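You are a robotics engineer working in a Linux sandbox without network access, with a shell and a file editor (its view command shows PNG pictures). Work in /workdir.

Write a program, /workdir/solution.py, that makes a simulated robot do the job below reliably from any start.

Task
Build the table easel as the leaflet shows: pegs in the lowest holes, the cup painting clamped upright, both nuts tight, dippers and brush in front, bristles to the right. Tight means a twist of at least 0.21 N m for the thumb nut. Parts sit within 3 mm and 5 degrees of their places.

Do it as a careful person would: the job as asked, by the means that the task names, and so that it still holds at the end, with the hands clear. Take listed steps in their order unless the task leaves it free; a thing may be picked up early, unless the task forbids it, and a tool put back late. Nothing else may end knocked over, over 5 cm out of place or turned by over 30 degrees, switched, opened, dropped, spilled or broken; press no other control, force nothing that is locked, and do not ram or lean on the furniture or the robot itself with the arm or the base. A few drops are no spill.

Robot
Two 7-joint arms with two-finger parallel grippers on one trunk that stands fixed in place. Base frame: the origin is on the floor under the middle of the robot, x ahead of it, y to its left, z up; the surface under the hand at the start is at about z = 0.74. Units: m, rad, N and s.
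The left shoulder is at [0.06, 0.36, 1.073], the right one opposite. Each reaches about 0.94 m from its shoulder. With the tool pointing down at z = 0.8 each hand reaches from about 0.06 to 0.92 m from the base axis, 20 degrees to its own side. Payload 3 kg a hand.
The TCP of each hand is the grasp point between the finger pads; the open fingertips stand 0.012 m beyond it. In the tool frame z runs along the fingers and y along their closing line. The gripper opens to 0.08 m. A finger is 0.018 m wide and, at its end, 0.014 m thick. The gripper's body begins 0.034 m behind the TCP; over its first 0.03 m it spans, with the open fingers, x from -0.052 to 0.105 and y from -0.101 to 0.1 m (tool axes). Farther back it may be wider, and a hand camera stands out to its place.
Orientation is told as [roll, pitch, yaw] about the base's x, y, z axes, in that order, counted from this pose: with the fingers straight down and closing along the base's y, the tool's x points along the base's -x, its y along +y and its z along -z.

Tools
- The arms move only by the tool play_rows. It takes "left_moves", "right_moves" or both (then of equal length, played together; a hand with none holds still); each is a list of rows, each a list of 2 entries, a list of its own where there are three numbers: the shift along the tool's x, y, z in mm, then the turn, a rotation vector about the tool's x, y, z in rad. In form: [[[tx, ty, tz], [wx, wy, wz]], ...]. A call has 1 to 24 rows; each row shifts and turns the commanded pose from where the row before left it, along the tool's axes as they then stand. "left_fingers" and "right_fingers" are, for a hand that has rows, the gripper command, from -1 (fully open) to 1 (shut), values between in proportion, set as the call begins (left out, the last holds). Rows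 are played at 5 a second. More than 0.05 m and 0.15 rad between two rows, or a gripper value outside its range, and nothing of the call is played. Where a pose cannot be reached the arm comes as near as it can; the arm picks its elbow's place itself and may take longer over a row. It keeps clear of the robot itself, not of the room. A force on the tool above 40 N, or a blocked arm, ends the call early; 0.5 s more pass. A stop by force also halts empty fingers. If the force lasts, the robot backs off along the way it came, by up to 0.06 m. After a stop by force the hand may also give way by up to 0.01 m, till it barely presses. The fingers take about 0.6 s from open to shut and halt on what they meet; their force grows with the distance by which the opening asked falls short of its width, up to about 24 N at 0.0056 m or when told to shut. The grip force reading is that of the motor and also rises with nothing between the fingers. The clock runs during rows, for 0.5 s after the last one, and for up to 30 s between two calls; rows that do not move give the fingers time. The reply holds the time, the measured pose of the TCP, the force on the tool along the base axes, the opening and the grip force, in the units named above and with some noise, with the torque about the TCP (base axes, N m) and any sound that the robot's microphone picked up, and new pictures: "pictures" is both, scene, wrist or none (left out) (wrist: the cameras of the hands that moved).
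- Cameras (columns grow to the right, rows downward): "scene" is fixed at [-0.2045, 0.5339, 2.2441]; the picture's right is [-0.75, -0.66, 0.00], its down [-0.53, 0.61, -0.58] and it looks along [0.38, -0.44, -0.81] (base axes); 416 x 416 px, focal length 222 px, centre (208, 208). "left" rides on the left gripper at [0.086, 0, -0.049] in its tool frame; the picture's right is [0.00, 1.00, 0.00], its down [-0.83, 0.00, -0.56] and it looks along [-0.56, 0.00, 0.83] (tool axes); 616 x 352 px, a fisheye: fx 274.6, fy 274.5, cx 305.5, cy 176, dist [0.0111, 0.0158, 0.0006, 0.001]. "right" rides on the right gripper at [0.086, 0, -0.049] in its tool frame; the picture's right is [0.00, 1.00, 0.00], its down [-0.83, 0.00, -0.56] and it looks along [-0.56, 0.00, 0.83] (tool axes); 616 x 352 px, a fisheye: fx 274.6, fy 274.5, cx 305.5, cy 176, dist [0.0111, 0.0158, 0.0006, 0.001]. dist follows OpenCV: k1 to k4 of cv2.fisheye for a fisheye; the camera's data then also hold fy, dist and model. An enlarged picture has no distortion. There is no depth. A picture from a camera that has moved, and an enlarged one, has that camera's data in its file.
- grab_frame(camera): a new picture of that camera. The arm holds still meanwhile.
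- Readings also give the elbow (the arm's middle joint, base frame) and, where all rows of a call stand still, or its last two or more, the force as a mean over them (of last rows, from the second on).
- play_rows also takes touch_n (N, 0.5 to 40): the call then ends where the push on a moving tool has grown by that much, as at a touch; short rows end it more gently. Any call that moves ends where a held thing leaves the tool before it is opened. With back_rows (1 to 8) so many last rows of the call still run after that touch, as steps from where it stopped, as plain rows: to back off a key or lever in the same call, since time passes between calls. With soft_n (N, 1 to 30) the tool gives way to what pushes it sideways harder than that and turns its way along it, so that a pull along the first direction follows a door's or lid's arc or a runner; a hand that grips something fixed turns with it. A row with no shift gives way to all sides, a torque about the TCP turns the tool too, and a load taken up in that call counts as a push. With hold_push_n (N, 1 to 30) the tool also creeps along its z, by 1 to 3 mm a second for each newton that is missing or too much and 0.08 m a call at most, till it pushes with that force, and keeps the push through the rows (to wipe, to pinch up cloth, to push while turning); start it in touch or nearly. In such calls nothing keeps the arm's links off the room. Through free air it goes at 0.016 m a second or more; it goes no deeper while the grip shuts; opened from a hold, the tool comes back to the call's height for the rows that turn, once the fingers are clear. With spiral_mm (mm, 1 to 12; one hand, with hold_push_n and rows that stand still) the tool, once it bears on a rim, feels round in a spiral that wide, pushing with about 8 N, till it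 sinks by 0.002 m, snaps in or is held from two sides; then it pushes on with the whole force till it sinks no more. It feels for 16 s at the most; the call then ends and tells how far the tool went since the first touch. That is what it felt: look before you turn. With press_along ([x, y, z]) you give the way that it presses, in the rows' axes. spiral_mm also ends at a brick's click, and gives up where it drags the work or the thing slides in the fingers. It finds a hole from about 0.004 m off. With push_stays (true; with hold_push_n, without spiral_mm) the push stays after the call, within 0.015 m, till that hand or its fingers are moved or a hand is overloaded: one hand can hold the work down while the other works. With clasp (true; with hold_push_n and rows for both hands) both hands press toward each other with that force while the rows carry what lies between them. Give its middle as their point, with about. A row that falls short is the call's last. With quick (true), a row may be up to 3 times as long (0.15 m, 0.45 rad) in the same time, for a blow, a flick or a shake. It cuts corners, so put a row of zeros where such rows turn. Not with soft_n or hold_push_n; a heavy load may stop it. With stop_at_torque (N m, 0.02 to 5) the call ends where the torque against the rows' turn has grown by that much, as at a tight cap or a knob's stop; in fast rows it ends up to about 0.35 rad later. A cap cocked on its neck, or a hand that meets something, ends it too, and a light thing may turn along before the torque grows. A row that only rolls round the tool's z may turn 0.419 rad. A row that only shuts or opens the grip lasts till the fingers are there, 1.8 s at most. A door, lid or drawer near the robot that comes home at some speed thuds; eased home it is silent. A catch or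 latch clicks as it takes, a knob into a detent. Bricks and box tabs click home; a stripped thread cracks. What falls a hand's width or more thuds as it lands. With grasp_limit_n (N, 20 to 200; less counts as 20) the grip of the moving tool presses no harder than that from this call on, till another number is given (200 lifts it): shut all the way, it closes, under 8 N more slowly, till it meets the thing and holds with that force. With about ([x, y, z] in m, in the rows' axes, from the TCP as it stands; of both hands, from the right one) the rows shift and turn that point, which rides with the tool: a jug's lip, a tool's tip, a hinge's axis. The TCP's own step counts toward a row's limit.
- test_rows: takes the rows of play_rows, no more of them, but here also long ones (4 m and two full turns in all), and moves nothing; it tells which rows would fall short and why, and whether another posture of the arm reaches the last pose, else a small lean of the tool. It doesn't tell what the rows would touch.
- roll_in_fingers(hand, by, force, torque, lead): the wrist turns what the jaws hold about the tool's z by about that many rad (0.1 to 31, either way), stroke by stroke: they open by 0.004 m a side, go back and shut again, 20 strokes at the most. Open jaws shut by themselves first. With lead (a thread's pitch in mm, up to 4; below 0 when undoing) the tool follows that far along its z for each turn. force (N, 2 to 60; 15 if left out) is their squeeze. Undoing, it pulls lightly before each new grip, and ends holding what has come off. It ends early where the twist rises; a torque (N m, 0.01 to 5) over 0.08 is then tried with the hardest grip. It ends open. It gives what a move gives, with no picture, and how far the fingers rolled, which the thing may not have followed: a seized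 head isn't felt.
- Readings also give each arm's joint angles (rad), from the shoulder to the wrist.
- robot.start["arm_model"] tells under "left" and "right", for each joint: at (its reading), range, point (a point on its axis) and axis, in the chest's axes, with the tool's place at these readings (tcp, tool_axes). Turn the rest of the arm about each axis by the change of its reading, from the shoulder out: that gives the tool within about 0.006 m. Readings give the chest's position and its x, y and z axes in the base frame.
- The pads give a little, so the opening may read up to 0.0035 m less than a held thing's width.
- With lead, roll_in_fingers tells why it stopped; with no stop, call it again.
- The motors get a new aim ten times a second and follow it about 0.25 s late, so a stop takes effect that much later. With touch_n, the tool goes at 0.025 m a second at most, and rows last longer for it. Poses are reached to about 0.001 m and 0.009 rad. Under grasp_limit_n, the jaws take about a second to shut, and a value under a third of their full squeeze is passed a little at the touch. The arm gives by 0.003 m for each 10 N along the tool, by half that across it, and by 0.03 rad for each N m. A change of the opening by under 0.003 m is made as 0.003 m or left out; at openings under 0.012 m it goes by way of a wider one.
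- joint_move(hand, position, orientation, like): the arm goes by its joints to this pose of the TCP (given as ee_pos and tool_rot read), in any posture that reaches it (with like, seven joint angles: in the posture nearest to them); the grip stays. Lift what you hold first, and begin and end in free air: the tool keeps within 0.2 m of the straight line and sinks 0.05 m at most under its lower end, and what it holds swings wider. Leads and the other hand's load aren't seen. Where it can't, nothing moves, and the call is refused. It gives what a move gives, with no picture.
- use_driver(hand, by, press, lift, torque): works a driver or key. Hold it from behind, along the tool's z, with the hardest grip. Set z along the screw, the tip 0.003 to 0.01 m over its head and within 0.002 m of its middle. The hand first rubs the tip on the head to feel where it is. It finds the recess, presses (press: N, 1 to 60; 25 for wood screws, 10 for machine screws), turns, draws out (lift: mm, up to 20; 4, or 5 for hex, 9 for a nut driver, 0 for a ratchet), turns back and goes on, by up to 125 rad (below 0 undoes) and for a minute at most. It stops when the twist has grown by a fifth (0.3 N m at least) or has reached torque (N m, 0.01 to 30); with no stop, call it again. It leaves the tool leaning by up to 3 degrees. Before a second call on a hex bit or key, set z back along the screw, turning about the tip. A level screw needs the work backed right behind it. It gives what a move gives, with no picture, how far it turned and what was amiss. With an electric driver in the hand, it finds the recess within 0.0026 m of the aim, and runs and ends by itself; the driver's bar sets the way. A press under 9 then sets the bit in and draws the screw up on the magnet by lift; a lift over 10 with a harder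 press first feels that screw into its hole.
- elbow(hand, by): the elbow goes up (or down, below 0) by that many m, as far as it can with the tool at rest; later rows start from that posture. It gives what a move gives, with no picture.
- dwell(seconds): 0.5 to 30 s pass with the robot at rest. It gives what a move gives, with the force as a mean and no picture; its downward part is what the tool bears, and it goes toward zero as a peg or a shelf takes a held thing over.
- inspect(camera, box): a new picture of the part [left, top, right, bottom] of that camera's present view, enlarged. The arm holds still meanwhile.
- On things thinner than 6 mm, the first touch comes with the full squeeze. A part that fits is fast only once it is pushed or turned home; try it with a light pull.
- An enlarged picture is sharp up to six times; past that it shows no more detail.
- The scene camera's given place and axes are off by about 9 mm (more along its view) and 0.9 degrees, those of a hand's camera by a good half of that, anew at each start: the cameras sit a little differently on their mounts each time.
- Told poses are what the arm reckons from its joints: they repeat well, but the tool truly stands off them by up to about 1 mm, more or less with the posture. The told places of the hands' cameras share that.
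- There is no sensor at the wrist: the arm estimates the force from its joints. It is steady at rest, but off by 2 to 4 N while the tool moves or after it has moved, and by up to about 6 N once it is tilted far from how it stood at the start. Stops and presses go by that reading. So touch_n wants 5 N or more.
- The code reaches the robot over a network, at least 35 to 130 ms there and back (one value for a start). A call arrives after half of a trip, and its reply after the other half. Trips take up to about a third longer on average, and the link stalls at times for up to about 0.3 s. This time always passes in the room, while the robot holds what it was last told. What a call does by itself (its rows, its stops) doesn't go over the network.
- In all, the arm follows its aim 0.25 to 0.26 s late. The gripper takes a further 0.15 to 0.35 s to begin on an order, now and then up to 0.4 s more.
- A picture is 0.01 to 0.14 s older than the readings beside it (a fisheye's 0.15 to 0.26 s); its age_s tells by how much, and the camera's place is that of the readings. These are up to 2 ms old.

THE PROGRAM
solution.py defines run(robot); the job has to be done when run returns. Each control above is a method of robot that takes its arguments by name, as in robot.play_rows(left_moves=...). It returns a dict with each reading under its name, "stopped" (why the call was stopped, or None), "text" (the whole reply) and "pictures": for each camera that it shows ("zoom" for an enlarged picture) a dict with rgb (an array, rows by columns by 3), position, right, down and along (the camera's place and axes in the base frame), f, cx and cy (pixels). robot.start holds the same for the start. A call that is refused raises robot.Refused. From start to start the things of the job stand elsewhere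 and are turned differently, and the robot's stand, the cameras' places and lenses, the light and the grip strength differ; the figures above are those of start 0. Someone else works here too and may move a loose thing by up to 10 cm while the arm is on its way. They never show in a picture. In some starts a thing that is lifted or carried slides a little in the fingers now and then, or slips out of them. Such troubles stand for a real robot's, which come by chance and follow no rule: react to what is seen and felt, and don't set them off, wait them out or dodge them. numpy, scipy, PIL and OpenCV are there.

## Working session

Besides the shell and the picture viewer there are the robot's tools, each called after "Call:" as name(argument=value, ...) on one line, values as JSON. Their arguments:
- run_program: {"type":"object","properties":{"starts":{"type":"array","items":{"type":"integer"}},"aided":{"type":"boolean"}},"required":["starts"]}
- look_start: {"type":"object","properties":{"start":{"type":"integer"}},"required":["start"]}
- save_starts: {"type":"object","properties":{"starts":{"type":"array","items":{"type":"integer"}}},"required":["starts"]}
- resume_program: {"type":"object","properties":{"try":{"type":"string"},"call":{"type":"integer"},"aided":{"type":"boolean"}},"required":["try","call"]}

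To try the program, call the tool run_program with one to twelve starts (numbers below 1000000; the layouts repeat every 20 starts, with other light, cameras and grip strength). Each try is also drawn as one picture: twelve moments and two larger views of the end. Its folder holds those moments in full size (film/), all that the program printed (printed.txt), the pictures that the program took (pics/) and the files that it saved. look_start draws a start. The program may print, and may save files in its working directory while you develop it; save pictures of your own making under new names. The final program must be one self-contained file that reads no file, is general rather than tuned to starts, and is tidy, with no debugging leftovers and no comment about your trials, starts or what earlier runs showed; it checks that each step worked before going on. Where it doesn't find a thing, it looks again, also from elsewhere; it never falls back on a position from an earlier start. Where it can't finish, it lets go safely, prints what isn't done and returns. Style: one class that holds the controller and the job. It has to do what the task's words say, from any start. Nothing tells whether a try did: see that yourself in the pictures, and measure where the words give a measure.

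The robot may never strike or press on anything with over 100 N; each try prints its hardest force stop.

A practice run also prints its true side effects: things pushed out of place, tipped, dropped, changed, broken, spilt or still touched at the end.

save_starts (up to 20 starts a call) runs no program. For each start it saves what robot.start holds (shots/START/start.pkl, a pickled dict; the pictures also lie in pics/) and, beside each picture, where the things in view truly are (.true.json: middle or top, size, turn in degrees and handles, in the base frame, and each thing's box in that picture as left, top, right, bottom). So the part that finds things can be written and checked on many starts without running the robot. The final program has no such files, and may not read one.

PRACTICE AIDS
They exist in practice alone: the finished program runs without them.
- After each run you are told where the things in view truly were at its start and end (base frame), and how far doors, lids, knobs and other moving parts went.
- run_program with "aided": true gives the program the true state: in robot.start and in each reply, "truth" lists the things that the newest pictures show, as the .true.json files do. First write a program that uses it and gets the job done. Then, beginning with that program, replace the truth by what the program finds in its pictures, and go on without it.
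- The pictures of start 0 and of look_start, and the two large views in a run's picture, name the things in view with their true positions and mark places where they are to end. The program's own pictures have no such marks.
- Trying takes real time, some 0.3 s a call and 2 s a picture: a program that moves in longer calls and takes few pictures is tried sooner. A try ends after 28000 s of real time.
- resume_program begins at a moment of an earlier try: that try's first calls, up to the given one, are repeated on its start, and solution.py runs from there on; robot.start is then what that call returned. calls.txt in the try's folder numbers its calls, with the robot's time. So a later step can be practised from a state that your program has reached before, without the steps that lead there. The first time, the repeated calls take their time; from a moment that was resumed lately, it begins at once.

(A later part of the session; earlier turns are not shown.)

```bash
cd /workdir; awk '/STATE right washer/,/SEEK left washer/' runs/060_start221/log.txt | grep -v -E "head pan" | cut -c1-260 | head -150
```

```text
[335] === STATE right washer robot time 608.2 real 870
[335] TAKE left washer right 0.0 [ 771.19 -404.89  771.38] [  0.   -10.    -5.03] opening 34
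[336]    went [(673, -117, 1137), (762, -404, 826)] right tcp [ 761. -404.  826.] tw -47 lean 0.00 elbow [ 330. -377. 1256.] side -0 q [-0.06  0.72  0.    1.72 -0.    0.52  0.04] t 610.0 dq 0.01
[337]    fit v69 WASHER share 0.86 score 0.84 n 107 change [-0.6  -0.48 -0.34 -0.   -0.44  0.  ]
[337]    obs left washer [ 771.82 -405.37  761.94] [ 0.   -0.14 -5.03]
[338]    play right {'right_fingers': 0.15000000000000002} to [ 765.16 -404.78  800.85] err [0.24 0.58 0.05] [ 4.34 -1.49 -1.71] F [-0.9 -0.8  0.1] w 34.5
[339]    play right {'touch_n': 7} to [ 770.42 -405.25  771.32] err [0.38 0.15 0.98] [ 4.34 -1.49 -1.71] F [-1.4 -0.9  0. ] w 34.5
[340]    fingers right 0 20.9 28.1 F [-1.4 -0.9  0.1]
[341]    play right {} to [ 770.42 -405.25  791.32] err [0.18 0.25 0.38] [ 4.34 -1.49 -1.71] F [-3.   0.7 -0.9] w 20.9
[341] PUT left washer
[342]    went [(749, 140, 1107), (410, 403, 1123)] left tcp [ 410.  404. 1123.] tw 38 lean 0.00 elbow [ -65.  344. 1374.] side -1 q [-0.13 -0.65  0.    2.55  0.    1.24 -0.12] t 620.2 dq 0.0
[345]    went [(701, -401, 920), (611, 68, 1035)] right tcp [ 666.  111. 1035.] tw -44 lean 0.00 elbow [ 261. -206. 1279.] side -2 q [ 0.65  0.63  0.02  1.29 -0.02  1.03 -0.01] t 626.9 dq 0.02
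[346]    play right {} to [ 666.56  110.89 1020.24] err [-0.96  0.61 -0.24] [ 1.13 -2.99  1.5 ] F [ 0.2 -0.4  0.4] w 20.6
[347]    fit v70 WASHER share 0.84 score 0.81 n 71 change [ 0.59  0.1   0.42  0.16  1.21 -0.02]
[347]    fit v70 UPRIGHT share 0.56 score 0.53 n 46 change [ 3.1   0.19  0.   -0.4   1.7   0.  ]
[347]    obs left washer [ 666.72  112.43 1010.05] [-0.31  0.2  39.46]
[347]    obs left upright [670.46 112.26 756.91] [-0.08 -0.24 24.56]
[347]    gap [2.63 2.14 1.2 ] off [-2.25  1.36 26.15]
[348]    went [(410, 403, 1123), (667, 360, 1198)] left tcp [ 667.  360. 1198.] tw -54 lean 0.43 elbow [ 193.  379. 1371.] side -1 q [-0.13  0.17 -0.01  1.56  0.45  1.49 -1.77] t 631.5 dq 0.03
[349]    fit v71 WASHER share 0.80 score 0.75 n 50 change [ 0.13  0.01 -0.49  0.28 -1.22 -0.03]
[349]    fit v71 UPRIGHT share 0.87 score 0.68 n 65 change [ 1.21  0.02  0.   -0.27 -0.28  0.03]
[349]    obs left washer [ 666.41  112.34 1010.22] [-0.19  0.35 39.93]
[349]    obs left upright [670.79 112.2  756.91] [-0.11 -0.45 24.56]
[349]    gap [0.45 0.69 0.97] off [-1.95  1.47 26.33]
[350]    went [(667, 360, 1198), (722, 317, 1107)] left tcp [ 722.  317. 1107.] tw -73 lean 0.60 elbow [ 284.  394. 1308.] side 6 q [-0.18  0.51  0.07  1.32  0.62  1.61 -2.02] t 633.0 dq 0.01
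[351]    fit v72 WASHER share 0.76 score 0.68 n 68 change [ 0.37 -0.23 -0.64  0.37 -0.55 -0.04]
[351]    fit v72 UPRIGHT share 0.80 score 0.66 n 75 change [ 0.94 -1.37  0.93 -0.1  -0.16  0.02]
[351]    obs left washer [ 666.75  112.39 1009.29] [-0.17  0.12 39.92]
[351]    obs left upright [671.15 112.06 757.29] [-0.13 -0.46 24.56]
[351]    gap [0.37 0.67 0.48] off [-1.83  1.57 25.02]
[351]    INHAND left washer [-0.55  0.06  0.66 -0.03  0.41  0.02]
[352]    play right {} to [ 667.73  110.59 1019.18] err [-1.03  0.51 -0.08] [-0.48  1.25 -6.04] F [ 0.1 -0.9  0.3] w 20.6
[353]    slide right {} by [ 1.07 -0.5  -3.92] left [ 0.77  0.2  -0.52] F [-0.2  0.1 -1.2] w 20.6
[354]    slide right {'touch_n': 6} by [  0.89   0.22 -14.52] left [-0.51 -0.78  0.68] F [ 0.4  0.7 -0.4] w 20.6
[355]    fingers right 34 34.5 0.0 F [ 0.4  0.6 -0.3]
[356]    slide right {} by [-0.8  -0.83 35.68] left [-0.3  -0.43  1.08] F [-0.1 -0.4 -0.7] w 34.5
[356]    gap [3.73 2.98 2.26] off [-0.  0. -0.]
[357]    went [(668, 111, 1035), (592, 67, 1138)] right tcp [ 592.   68. 1138.] tw -55 lean 0.04 elbow [ 189. -255. 1354.] side -1 q [ 0.68  0.28  0.01  1.58 -0.04  1.1   0.19] t 644.1 dq 0.01
[358]    fingers right 80.0 80.0 0.0 F [-1.7  0.1 -0.2]
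[359]    fit v73 WASHER share 0.83 score 0.81 n 94 change [-0.32  0.17 -1.71  0.38 -0.58  0.  ]
[359]    fit v73 UPRIGHT share 0.76 score 0.63 n 40 change [-0.6  -0.29 -0.    0.06 -0.52  0.04]
[359]    obs left washer [668.58 111.62 983.58] [-0.04 -0.8  24.56]
[359]    obs left upright [671.14 111.94 757.29] [-0.08 -0.59 24.56]
[359]   off seat [-0.12  0.46 -0.7   0.04 -0.21 -0.  ]
[359] === STATE left washer robot time 645.4 real 913
[359] TAKE right nut right 1.0 [ 703.1 -209.2  768. ] [ 0. -0. 15.] opening 40
[361]    went [(592, 68, 1138), (635, -225, 870)] right tcp [ 703. -211.  822.] tw -44 lean 0.00 elbow [ 314. -302. 1270.] side -1 q [ 0.22  0.67  0.01  1.77 -0.    0.7  -0.02] t 650.2 dq 0.01
[362]    fit v74 NUT share 0.81 score 0.79 n 127 change [-3.03  1.18  1.34  0.02  1.3   0.  ]
[362]    obs right nut [ 701.36 -208.59  752.  ] [-0.03  0.44 15.  ]
[363]    play right {'right_fingers': 0.0} to [ 701.7  -208.48  798.  ] err [-0.2  -0.22  0.4 ] [ 0.68 -2.25 -1.21] F [-0.7 -0.6 -0.2] w 40.0
[364]    play right {'touch_n': 7} to [ 701.48 -208.55  768.  ] err [ 0.02 -0.15  0.6 ] [ 0.68 -2.25 -1.21] F [0.6 1.4 0.9] w 40.0
[365]    fingers right 0 27.0 28.2 F [0.7 1.5 0.8]
[366]    play right {} to [ 701.48 -208.55  798.  ] err [0.12 0.25 0.6 ] [ 0.68 -2.25 -1.21] F [-1.3  0.9 -0.5] w 27.0
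[366] PUT right nut
[369]    went [(633, -224, 870), (685, -99, 1041)] right tcp [ 750.  -72. 1042.] tw -44 lean 0.00 elbow [ 303. -260. 1267.] side -1 q [ 0.39  0.68  0.01  1.15 -0.01  1.29 -0.02] t 662.2 dq 0.01
[370]    play right {} to [ 749.75  -72.39 1026.16] err [-0.25  0.19  0.44] [ 4.58 -3.94 -4.18] F [-0.8 -0.1 -0.3] w 26.7
[371]    fit v75 NUT share 0.87 score 0.85 n 78 change [ 0.7   0.29 -0.75  0.    0.18 -0.  ]
[371]    fit v75 UPRIGHT share 0.80 score 0.65 n 34 change [ 1.45  0.42  0.   -0.17  0.85  0.  ]
[371]    obs right nut [ 749.85  -72.   1009.63] [-0.17 -0.68 24.58]
[371]    obs right upright [752.56 -70.34 756.59] [-0.05 -0.49 24.34]
[371]    gap [2.9  1.38 1.22] off [-1.   -0.62 23.06]
[372]    went [(722, 317, 1107), (644, 112, 1107)] left tcp [ 644.  111. 1106.] tw 7 lean 0.47 elbow [ 149.  328. 1386.] side -9 q [ 0.24  0.04  0.11  2.1   0.84  0.59 -1.31] t 665.9 dq 0.1
[373]    fit v76 NUT share 0.74 score 0.70 n 58 change [ 0.03  2.51 -0.88  0.08 -0.53 -0.  ]
[373]    fit v76 UPRIGHT share 0.90 score 0.70 n 32 change [-0.47  0.    0.   -0.   -0.29  0.  ]
[373]    obs right nut [ 750.2   -71.75 1009.17] [-0.16 -0.95 24.58]
[373]    obs right upright [752.23 -70.49 756.58] [-0.06 -0.73 24.34]
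[373]    gap [0.46 0.42 0.96] off [ 0.84 -0.57 22.6 ]
[375]    went [(644, 111, 1106), (683, 161, 1107)] left tcp [ 750.  139. 1106.] tw -36 lean 0.65 elbow [ 278.  332. 1315.] side -1 q [ 0.11  0.48  0.06  1.42  0.72  1.22 -1.66] t 669.1 dq 0.04
[376]    fit v77 NUT share 0.73 score 0.67 n 51 change [ 1.62  0.26 -1.71  0.18 -0.76 -0.  ]
[376]    fit v77 UPRIGHT share 0.64 score 0.57 n 44 change [ 1.64 -0.76  0.   -0.03 -0.15  0.01]
[376]    obs right nut [ 750.97  -71.86 1008.68] [-0.15 -1.07 24.58]
[376]    obs right upright [752.56 -70.43 756.59] [-0.07 -0.69 24.34]
[376]    gap [0.36 0.42 0.85] off [ 1.02 -0.97 22.09]
[376]    INHAND right nut [-1.06  0.1   1.45 -0.01 -0.18  0.  ]
[377]    play right {} to [ 748.5  -72.  1025.6] err [-0.  -0.4  0.8] [ 1.32 -6.6  -4.19] F [-0.2  0.2  0. ] w 26.7
[378]    slide right {} by [-0.06  0.38 -4.81] left [0.14 0.28 0.79] F [-1.5 -0.1  0.1] w 26.7
[379]    slide right {'touch_n': 6} by [ 0.24  0.32 -8.21] left [ 0.24  0.22 -0.61] F [-2.1 -0.4 -0.2] w 26.7
[380]    >> play_rows stopped in row 10 (right hand): the force on the tool changed by as much as was asked; the commanded pose now lies on the row's line, as far along as the tool got
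[380]    STOP stopped in row 10 (right hand): the force on the tool changed by as much as was asked; the commanded pose now lies on the row's line, as far along as the tool got
[380]    slide right {'touch_n': 7.0} by [ 0.33  0.25 -8.11] left [-0.67  0.05 -5.01] F [-0.6 -0.1  1.1] w 26.7
[381]    fingers right 40 39.699999999999996 0.0 F [-0.7 -0.2  0.7]
[382]    slide right {} by [-1.11 -0.1  32.49] left [ 0.19 -0.4   0.49] F [-1.7  0.8  1.4] w 39.7
[383]    went [(748, -72, 1042), (749, -72, 1044)] right tcp [ 749.  -71. 1043.] tw -44 lean 0.00 elbow [ 304. -259. 1264.] side -1 q [ 0.39  0.69  0.02  1.13 -0.01  1.31 -0.01] t 680.0 dq 0.02
[384]    fingers right 80.0 79.8 0.0 F [-0.9 -0.9  0.5]
[385]    fit v78 NUT share 0.78 score 0.74 n 127 change [-1.64  0.59  1.87  0.39  1.    0.  ]
[385]    obs right nut [750.47 -71.02 992.11] [-0.1  -0.89 24.58]
[386]    play right {'right_fingers': 0.0} to [ 750.47  -71.02 1011.57] err [ 0.03 -0.18  0.53] [ 3.91 -1.76 -0.03] F [-1.5 -0.1  1.1] w 39.7
[387]    >> roll_in_fingers heard: thud
[387]    >> roll_in_fingers fingers rolled: 17.0
[387]    >> roll_in_fingers strokes: 7
[388]    play right {'right_fingers': 0.0} to [ 750.47  -71.02 1008.86] err [-0.47  0.12 -0.56] [ 0.89 -1.61 -0.08] F [-0.8 -0.5  1.6] w 38.9
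[389]    >> roll_in_fingers fingers rolled: 16.232
[389]    >> roll_in_fingers strokes: 6
[390]    play right {} to [ 751.7  -70.9 1041.3] err [0.3 0.3 0. ] [0. 0. 0.] F [-1.5  0.   0.2] w 41.8
[390]    gap [3.85 3.04 2.26] off [-0.  0. -0.]
[391]    went [(752, -71, 1041), (672, -26, 1146)] right tcp [ 672.  -26. 1147.] tw -107 lean 0.17 elbow [ 228. -256. 1333.] side 1 q [ 0.57  0.4  -0.03  1.36 -0.16  1.3   1.11] t 812.1 dq 0.01
[392]    fingers right 80.0 79.8 0.2 F [-2.3 -0.3 -0.1]
[393]    fit v79 NUT share 0.88 score 0.85 n 129 change [-1.03  2.58  4.09  0.85  1.12 -0.  ]
[393]    fit v79 UPRIGHT share 0.00 score 0.00 n 0 change [0. 0. 0. 0. 0. 0.]
[393]    obs right nut [750.35 -71.06 987.46] [ 0.3   0.2  24.34]
[393]    obs right upright [752.56 -70.43 756.59] [-0.07 -0.69 24.34]
[393]   off seat [ 0.52  0.04  0.89  0.37  0.89 -0.  ]
[393] === STATE right nut robot time 813.5 real 1247
[393]    gap [3.73 2.98 2.26] off [ 0.  0. -0.]
[394]    went [(672, -26, 1147), (410, -403, 1123)] right tcp [ 410. -403. 1123.] tw -38 lean 0.00 elbow [ -65. -345. 1374.] side -1 q [-0.12 -0.65 -0.    2.55  0.    1.24 -0.12] t 816.5 dq 0.0
[395]    went [(749, 139, 1106), (624, 189, 1138)] left tcp [ 624.  190. 1138.] tw -0 lean 0.13 elbow [ 143.  338. 1388.] side -1 q [ 0.3   0.01 -0.04  1.92  0.15  1.09 -0.85] t 818.5 dq 0.04
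[396]    fit v80 WASHER share 0.26 score 0.26 n 94 change [-1.36 -3.48  1.98  0.02 -0.65  0.  ]
[396]    fit v80 UPRIGHT share 0.81 score 0.66 n 41 change [ 0.12 -0.15 -0.    0.16  0.18  0.07]
[396]    obs left washer [668.87 111.25 984.28] [-0.08 -0.59 24.56]
[396]    obs left upright [671.18 111.95 757.29] [-0.07 -0.43 24.56]
[396]    gap [3.73 2.98 2.26] off [-0.68  0.06 -0.  ]
[397]    went [(624, 190, 1138), (669, 202, 1138)] left tcp [ 668.  201. 1138.] tw -34 lean 0.19 elbow [ 199.  330. 1367.] side -3 q [ 0.24  0.19 -0.04  1.66  0.2   1.26 -1.43] t 820.2 dq 0.05
[398]    fit v81 WASHER share 0.30 score 0.27 n 89 change [-3.67 -0.78  1.76 -0.32 -2.19  0.  ]
[398]    fit v81 UPRIGHT share 0.79 score 0.65 n 55 change [ 1.19  1.55  0.   -0.73  0.47  0.1 ]
[398]    obs left washer [668.87 111.25 984.28] [-0.08 -0.59 24.56]
[398]    obs left upright [671.29 112.21 757.3 ] [-0.18 -0.2  24.57]
[398]    gap [3.73 2.98 2.26] off [-1.8  -0.59 -0.01]
[399]    went [(668, 201, 1138), (579, 201, 1109)] left tcp [ 580.  200. 1110.] tw 15 lean 0.24 elbow [  74.  356. 1399.] side -1 q [ 0.27 -0.21 -0.    2.33  0.36  0.65 -0.77] t 822.4 dq 0.03
[400]    fit v82 WASHER share 0.34 score 0.30 n 90 change [-1.51 -2.92  1.98  0.5   1.81  0.  ]
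[400]    fit v82 UPRIGHT share 0.92 score 0.71 n 45 change [ 0.54  0.71  0.   -0.16 -0.51 -0.15]
[400]    obs left washer [668.87 111.25 984.28] [-0.08 -0.59 24.56]
[400]    obs left upright [671.3  112.28 757.3 ] [-0.18 -0.49 24.57]
[400] !!! Trying again: the left washer is not where it was put.
[400] === STATE trouble robot time 822.4 real 1254
[400] SEEK foot [677.68   5.38 752.08] [ 0.24 -0.13 24.4 ]
[401]    went [(580, 200, 1110), (627, 195, 935)] left tcp [627. 194. 935.] tw -19 lean 0.40 elbow [ 215.  328. 1359.] side -9 q [ 0.17  0.25  0.06  2.17  0.69  0.61 -1.63] t 824.5 dq 0.01
[402]    fit v83 FOOT share 0.85 score 0.84 n 565 change [ 2.2  -1.14 -0.56  0.   -0.25 -0.33]
[403]    went [(627, 194, 935), (634, 178, 924)] left tcp [634. 178. 924.] tw -18 lean 0.39 elbow [ 227.  322. 1351.] side -9 q [ 0.18  0.3   0.08  2.14  0.69  0.59 -1.61] t 825.9 dq 0.01
[405]    went [(410, -403, 1123), (627, -48, 908)] right tcp [626. -48. 909.] tw -29 lean 0.05 elbow [ 244. -268. 1327.] side -5 q [ 0.44  0.42  0.06  1.99  0.05  0.55 -0.33] t 828.5 dq 0.04
[409]    went [(565, -82, 970), (616, -195, 970)] right tcp [ 769. -150.  923.] tw 67 lean 0.41 elbow [ 352. -312. 1212.] side -3 q [ 0.14  0.88  0.07  1.12  0.38  1.31 -2.03] t 835.9 dq 0.02
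[410]    fit v84 FOOT share 0.86 score 0.84 n 515 change [-0.29 -0.45  0.66 -0.06  0.01  0.04]
[410]    obs foot [680.13   5.03 751.89] [-0.02 -0.26 24.12]
[410]    fit v85 FOOT share 0.80 score 0.78 n 634 change [ 0.06  1.06  0.64  0.13  0.15 -0.1 ]
[410]    obs foot [679.82   5.77 752.36] [ 0.01 -0.2  24.07]
[410]    fit v86 FOOT share 0.76 score 0.75 n 570 change [ 0.11  1.46 -0.67  0.09  0.19 -0.08]
[410]    obs foot [679.7    6.04 752.16] [ 0.06 -0.12 24.07]
[410]    fit v84 FOOT share 0.84 score 0.83 n 560 change [-0.2  -1.4  -0.06 -0.12 -0.16  0.04]
[410]    fit v85 FOOT share 0.80 score 0.79 n 671 change [ 0.13 -0.03  0.4   0.03 -0.07 -0.03]
[410]    fit v86 FOOT share 0.76 score 0.75 n 564 change [ 0.12  1.16 -0.46  0.04  0.1  -0.07]
[410]    sought foot done [679.7    6.04 752.  ] [ 0.    0.   24.07]
[410] SEEK left washer [671.58 113.05 983.7 ] [-0.32 -0.46 24.24]
```

```bash
cd /workdir; ls; ls dev src; wc -l src/*.py; cat dev/build.sh
```

```text
dev
pics
runs
shots
solution.py
src
start0
dev:
build.sh
d1.py
d2.py
e1.py
e2.py
e3.py
e4.py
e5.py
ed.py
fake.py
g.sh
hand.py
l.sh
meas.py
mk.sh
n1.py
n2.py
n3.py
off.py
p1.py
rect.py
sheet.py
sites.pkl
sol_040.py
sol_042.py
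sol_047.py
sol_053.py
src_042
src_047
src_053
src_060
tail.py
v.py
x.py
xlib.py

src:
10_geometry.py
20_parts.py
30_vision.py
31_search.py
35_arm.py
37_kinds.py
50_builder.py
60_plan.py
62_handle.py
64_steps.py
  172 src/10_geometry.py
   84 src/20_parts.py
  134 src/30_vision.py
   47 src/31_search.py
  136 src/35_arm.py
  131 src/37_kinds.py
  554 src/50_builder.py
  189 src/60_plan.py
  193 src/62_handle.py
  129 src/64_steps.py
 1769 total
#!/bin/bash
# build.sh            -> clean final file;  build.sh X.py -> with dev tail and X.py
cd /workdir
python3 - "$@" <<'P'
import glob,sys
parts={f:open(f).read() for f in sorted(glob.glob('src/*.py'))}
more=''.join(v for f,v in parts.items() if f.startswith('src/6'))
s=''.join(v for f,v in parts.items() if not f.startswith('src/6')).replace('#MORE#\n',more)
import re
s=re.sub(r'\n+(# -{60,} )',r'\n\n\n\1',s)
if len(sys.argv)>1: s+=open('dev/tail.py').read()+open('dev/'+sys.argv[1]).read()
open('solution.py','w').write(s); compile(s,'solution.py','exec')
P
```

```bash
cd /workdir; cat src/62_handle.py
```

```text
    # ------------------------------------------------------------ taking and setting down

    def take(self, plan):
        name, hand, grip = plan.name, plan.hand, plan.grip
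        part, way_out = self.parts[name], self.way_out(name)
        self.set_place(name, self.place(name) @ plan.like, part.base)
        on_part = inverse(self.place(name)) @ plan.tool
        self.travel(hand, plan.tool @ shift(z=-HOVER))
        resting = spread((2.5, 2.5, 0.7), (1, 1, 1.5), frame(turn=self.place(name)[:3, :3].T))
        part.lost = True
        if not self.observe([name], resting, self.snap(hand, self.extent(name, 12)))[0]:
            raise RuntimeError(f'the {name} is not where it was')
        tool = self.place(name) @ on_part
        for opening in (grip.opening, grip.width + 4):
            self.move(hand, [tool @ shift(z=-30)], 15, **self.fingers(hand, opening))
            self.play(hand, [(tool @ shift(z=grip.sink), 4)] * 2, touch_n=7)
            if (inverse(tool) @ self.tool(hand))[2, 3] > -2.5:
                break
        else:
            self.missed.append(tool)
            self.move(hand, [tool @ shift(z=-HOVER)], 15)
            raise RuntimeError(f'the fingers met something beside the {name}')
        self.set_fingers(hand, 0)
        if not -4.5 < self.opening(hand) - grip.width < 7:
            self.set_fingers(hand, grip.opening)
            self.move(hand, [tool @ shift(z=-HOVER)], 15)
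            raise RuntimeError(f'the {name} is not between the fingers')
        off = as_six(inverse(self.tool(hand)) @ self.place(name) @ grip.pose)
        place = self.place(name)
        part.taken_from = part if part.base else target((), place, place[:3, :3].T @ way_out, slack=12)
        self.arms[hand].held, part.plan, part.stage, part.lost = name, plan, 'held', False
        part.base, part.pose = hand, nudge(off * (1, 0, 1, 0, 1, 0)) @ inverse(grip.pose)
        self.move(hand, [moved(tool, way_out)], 4)

    def check_grip(self, hand):
        """Raises if the part that a hand should hold is gone."""
        name = self.arms[hand].held
        if self.opening(hand) < 0.6 * self.parts[name].plan.grip.width - 1:
            self.abandon(name)
            raise RuntimeError(f'the {name} slipped out of the fingers')

    def abandon(self, name):
        """Opens the fingers where they are, so that they drag nothing along; the part has to be found again."""
        part, hand = self.parts[name], self.parts[name].plan.hand
        self.let_go(name, self.place(name), None, 'loose')
        part.lost, self.arms[hand].aim = True, self.told(hand)
        self.set_fingers(hand, part.plan.grip.opening)

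    def let_go(self, name, place, base, stage):
        part = self.parts[name]
        self.arms[part.plan.hand].held, part.stage = None, stage
        self.set_place(name, place, base)

    def gap_doubt(self, names, doubt, points):
        """The doubt (3 x 3) about where points of the first part are, counted from the nearest of the others."""
        places, total = [self.place(name) for name in names], 0
        for point in points:
            link = np.zeros((3, len(names), 6))
            others = sorted(range(1, len(names)), key=lambda i: np.linalg.norm(places[i][:3, 3] - point))
            for i, sign in zip([0, *others], (1, -1)):
                link[:, i] = sign * adjoint(moved(places[i], -point))[:3]
            total = total + link.reshape(3, -1) @ doubt @ link.reshape(3, -1).T
        return total / len(points)

    def sight(self, plan, goal):
        """Looks at a held part and at what is to carry it in the same pictures, till it is sure how they lie."""
        name, on = plan.name, plan.target.on
        part, names = self.parts[name], [name, *on]
        doubt = block_diag(spread((2, 0.7, 2), (0.2, 2, 0.4), inverse(part.pose)) * plan.attempts ** 2,
                           *(spread((1.5, 1.5, 0.5), (0.1, 0.1, 0.5) if other == 'foot' else (0.6, 0.6, 0.15)) for other in on))
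        joints, way = carry(self.place(name), part.kind.joints), unit(goal[:3, :3] @ part.entry)
        points, views, seen = np.vstack([joints, carry(goal, part.kind.joints)]), [], set()
        if self.sees(plan.hand, points):
            seen, doubt = self.observe(names, doubt, self.snap(plan.hand, around(points, 30)))
        for _ in range(4):
            gap = self.gap_doubt(names, doubt, joints)
            if len(seen) == len(names) and np.trace(gap) - 0.8 * way @ gap @ way < (0.5 + 0.15 * len(views)) ** 2:
                return
            views.append(self.look(points, (170, 240, 320, 400), (15, 30, 45, 60), names, 45, gap, views))
            more, doubt = self.observe(names, doubt, views[-1])
            seen |= more
        if len(seen) < len(names):
            self.parts['foot'].lost = not seen.issuperset(on)
            raise RuntimeError(f'the {min(set(names) - seen)} is not where it should be')

    def goal(self, plan, height=0.0):
        """Where a held part is to be when it is so far before the place where it is let go."""
        return self.seat(plan.target) @ plan.target.short @ frame(height * unit(plan.target.entry)) @ plan.turn

    def way_to(self, plan, height):
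        return carry(self.goal(plan, height) - self.place(plan.name), self.parts[plan.name].kind.joints.mean(0))

    def height(self, plan):
        way = self.way_to(plan, 0)
        return way @ (way - self.way_to(plan, 1))

    def line_up(self, plan):
        """Brings a held part to just before what is to carry it."""
        part, hand, length = self.parts[plan.name], plan.hand, np.linalg.norm(plan.target.entry)
        self.travel(hand, self.goal(plan, length + 25) @ inverse(part.pose))
        self.move(hand, [self.goal(plan, length + 10) @ inverse(part.pose)], 5)
        if plan.target.on:
            self.sight(plan, self.goal(plan, length))
        self.move(hand, [self.goal(plan, length + 8) @ inverse(part.pose)], 3)

    def enter(self, plan):
        """Feels the way in; where the part meets a rim, it tries again a little to the side. Tells whether it got in."""
        name, hand, target = plan.name, plan.hand, plan.target
        length, held = np.linalg.norm(target.entry), self.parts[name].pose
        inside = max(length - 5, 0) if target.press else 0
        across = self.goal(plan)[:3, :3] @ np.array([np.roll(unit(target.entry), k) for k in (1, 2)]).T
        for aside in PECKS:
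            self.set_place(name, moved(self.tool(hand) @ held, across @ aside), hand)
            self.slide(hand, [(self.way_to(plan, length + 4), 2)] * 2)
            if not self.slide(hand, [(self.way_to(plan, inside), 1)], touch_n=6) or self.height(plan) < target.slack:
                return True
        self.parts[name].pose = held
        return False

    def put(self, plan):
        name, hand, target = plan.name, plan.hand, plan.target
        length, way_to = np.linalg.norm(target.entry), functools.partial(self.way_to, plan)
        plan.attempts += 1
        self.line_up(plan)
        free = self.force(hand)
        if self.enter(plan) and target.press:
            near = min(self.height(plan), 3)
            self.slide(hand, [(way_to(near), 4.5), (way_to(-2 - 0.5 * target.press), 1)], touch_n=target.press)
        left = self.height(plan)
        if left > target.slack:
            self.slide(hand, [(way_to(length + 10), 4)])
            raise RuntimeError(f'the {name} stopped {left:.0f} mm short')
        self.ease(hand, unit(way_to(1) - way_to(0)), free)
        clear = way_to(length + 25)
        stage = 'set' if target is self.parts[name] else 'loose'
        if target.on:
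            self.let_go(name, self.place(name) @ inverse(plan.turn), 'foot', stage)
        else:
            self.let_go(name, target.seat, None, stage)
        self.set_fingers(hand, plan.grip.opening)
        self.slide(hand, [(clear, 10)])
        self.arms[hand].aim = self.told(hand)
        if stage == 'loose' and len(self.parts[name].kind.rests) > 1:
            self.parts[name].lost = not self.confirm(name)

    def put_back(self, plan):
        """Sets a held part down where it was taken."""
        plan.target, plan.turn = self.parts[plan.name].taken_from, np.eye(4)
        self.put(plan)

    def ease(self, hand, back, free):
        """Backs off till the force on the tool is about what it was in free air."""
        for _ in range(3):
            push = (self.force(hand) - free) @ back
            if push < 4:
                return
            self.slide(hand, [(0.3 * push * back, 2)] * 2)

    def push(self, name, spot, pitches):
        """Pushes a part along the x axis of spot with the tips of the shut fingers, till they are at that spot."""
        tools = np.array([spot @ spin(Z, yaw) @ spin(Y, -pitch) @ DOWN @ shift(7.5, 0, -10.5)
                          for yaw in (0, 10, -10) for pitch in pitches])
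        runs = np.stack([moved(tools, -back * spot[:3, 0]) for back in (0, 20)], 1)
        costs = {hand: self.effort(hand, runs, 0, self.surroundings(hand, [name])) + np.arange(len(tools)) / 3
                 + np.linalg.norm((self.tool(hand) - spot)[:3, 3]) / 60 for hand in HANDS}
        hand = min(HANDS, key=lambda hand: costs[hand].min())
        if costs[hand].min() == np.inf:
            raise RuntimeError(f'there is no room to push the {name}')
        end, before = runs[np.argmin(costs[hand])]
        self.travel(hand, before @ shift(z=-45))
        self.set_fingers(hand, 0)
        self.move(hand, [before], 10)
        self.slide(hand, [((end - self.tool(hand))[:3, 3], 1.5)] * 2, touch_n=12)
        self.move(hand, [before, before @ shift(z=-45)], 10)

    def review(self, name, doubt):
        """Looks at a part that has been let go, and at what carries it."""
        part, names, views = self.parts[name], [name, *self.parts[name].on], []
        edges = part.kind.model.edges
        points = carry(self.place(name), edges[::len(edges) // 30, 0])
        doubt = block_diag(doubt, *[spread(1, (0.4, 0.8, 0.2))] * len(part.on))
        for _ in range(3):
            views.append(self.look(points, (260, 340), (15, 30, 45), [name], 35, self.gap_doubt(names, doubt, points), views))
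            if name in self.observe(names, doubt, views[-1])[0]:
                return
        part.lost = self.parts['foot'].lost = True
        raise RuntimeError(f'the {name} is not where it was put')

    def offset(self, name):
        """How far a part is from its seat."""
        part = self.parts[name]
        return np.linalg.norm(carry(self.place(name) - self.seat(part), part.kind.joints.mean(0)))
```

```bash
cd /workdir; cat src/64_steps.py
```

```text
    # ------------------------------------------------------------ the steps of the leaflet

    def straighten(self, name):
        """The painting leans forward in its groove; under the clamp it stays as it is pushed."""
        for further in np.arange(4) * 1.2:
            self.review(name, spread((1, 1, 0.7), (0.3, 2.5, 0.3)))
            lean = np.degrees(as_six(inverse(self.place('foot')) @ self.place(name))[4])
            if lean > -2:
                return
            upright = self.place(name) @ spin(Y, -1.2 - lean)
            self.push(name, upright @ shift(further - 2, 0, 95), (42, 46, 38, 50))
            self.set_place(name, upright, 'foot')
        raise RuntimeError(f'the {name} does not stay upright')

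    def roll(self, name, squeeze, most):
        """Runs a nut down its stud, by about so many rad in all, and tells whether it got tight.
        The hand sinks and strays a little as it rolls, so it is set right between the calls.
        Where the pads slip before the higher torque, the lower one will do: it is still above what counts as tight."""
        part = self.parts[name]
        grip = part.kind.grips[0]
        choices = {hand: self.giving(hand, name, grip, part, self.surroundings(hand, [name])) for hand in HANDS}
        hand = min(HANDS, key=lambda hand: choices[hand][0])
        self.travel(hand, self.seat(part) @ part.short @ choices[hand][1] @ grip.pose @ shift(z=-35))
        if not self.observe([name], spread((1.5, 1.5, 0.3), 0.5), self.snap(hand, self.extent(name, 12)))[0]:
            self.review(name, spread((2, 2, 3), 1))
        axis = self.place(name)[:3, 3] * (1, 1, 0) + self.seat(part)[2, 3] * Z
        while True:
            over = axis + (25 - min(part.rolled / (2 * np.pi), 6)) * Z
            self.move(hand, [frame(over) @ spin(Z, heading(self.tool(hand))) @ DOWN], 5, **self.fingers(hand, grip.opening))
            reply = self.call('roll_in_fingers', hand=hand, by=17, force=squeeze, lead=1,
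                              torque=float(np.interp(part.rolled, (35, 52), NUT_TORQUES)))
            part.rolled, self.arms[hand].aim = part.rolled + reply['fingers rolled'], self.told(hand)
            if reply['stopped'] or part.rolled > most:
                break
        self.move(hand, [moved(self.tool(hand), 35 * Z)], 10)
        return 'torque asked' in (reply['stopped'] or '')

    def tighten(self, name):
        """This takes a hard squeeze, which jolts the easel; so it waits till both washers are under their nuts."""
        self.install(name)
        if not self.roll(name, 40, 85):
            raise RuntimeError(f'the {name} does not get tight')

    def finish(self, name):
        """Does what is left to do once a part has been let go at its seat, and checks that it sits there."""
        part = self.parts[name]
        if part.kind.model is PEG:
            self.push(name, self.seat(part) @ shift(PEG.bounds[0, 0] + 0.5), (35, 30, 40))
        if part.kind.model is NUT:
            self.roll(name, 15, 30)
        if part.on:
            self.set_place(name, self.seat(part), 'foot')
        if part.kind.model is CLAMP:
            self.straighten('painting')
        self.review(name, spread(2, (1, 2, 1)) if part.on else spread((2, 2, 0.5), (0.1, 0.1, 1)))
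        if part.on and self.offset(name) > 3:
            if part.doubted and part.kind.model is not PEG and part.kind.model is not NUT:
                part.stage = 'loose'
            part.doubted = not part.doubted
            raise RuntimeError(f'the {name} seems to sit {self.offset(name):.0f} mm off')
        part.stage = 'done'

    def install(self, name):
        """Takes a part on from whatever stage it has reached."""
        part = self.parts[name]
        while part.stage != 'done' or part.lost:
            lost = [other for other in self.parts if self.parts[other].lost]
            held = [self.parts[arm.held].plan for arm in self.arms.values() if arm.held]
            if lost:
                self.seek(lost[0])
            elif held and held[0].attempts < 3:
                self.put(held[0])
            elif held:
                self.put_back(held[0])
            elif part.stage == 'loose':
                self.take(self.plan(name, part) or self.detour(name))
            else:
                self.finish(name)

    def reinstall(self, name):
        """Looks once more at a part that is only laid on, and puts it back if it has come off."""
        if self.parts[name].stage == 'done':
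            self.parts[name].stage = 'set'
        self.install(name)

    def steps(self):
        """The job in its order: what each step is for, its method and the part that it is about."""
        for name in self.parts:
            if name == NUTS[-1]:
                yield 'the check of the left washer', self.reinstall, 'left washer'
            yield f'the {name}', self.install, name
            if name == NUTS[-1]:
                yield from ((f'the tightening of the {nut}', self.tighten, nut) for nut in NUTS)
        yield 'the check of the painting', self.straighten, 'painting'

    def persist(self, step, *arguments):
        """Tries a step several times, avoiding the viewpoints and grips that have failed."""
        self.shunned, self.missed = [], []
        for tries_left in reversed(range(TRIES)):
            try:
                return step(*arguments)
            except RuntimeError as trouble:
                if not tries_left:
                    raise
                print(f'Trying again: {trouble}.')
                self.shunned += [] if self.last_eye is None else [self.last_eye]

    def withdraw(self):
        """Sets down what is still held and takes the hands away from the work."""
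        for arm in self.arms.values():
            if arm.held:
                self.put_back(self.parts[arm.held].plan)
        for hand, arm in self.arms.items():
            self.travel(hand, arm.park)

    def run(self):
        to_do = list(self.steps())
        try:
            self.survey()
            self.choose_site()
            while to_do:
                self.persist(*to_do[0][1:])
                del to_do[0]
            print('The easel is built.')
        except RuntimeError as trouble:
            print(f'Giving up: {trouble}. Not done: {", ".join(item[0] for item in to_do)}.')
        with contextlib.suppress(RuntimeError):
            self.persist(self.withdraw)
```

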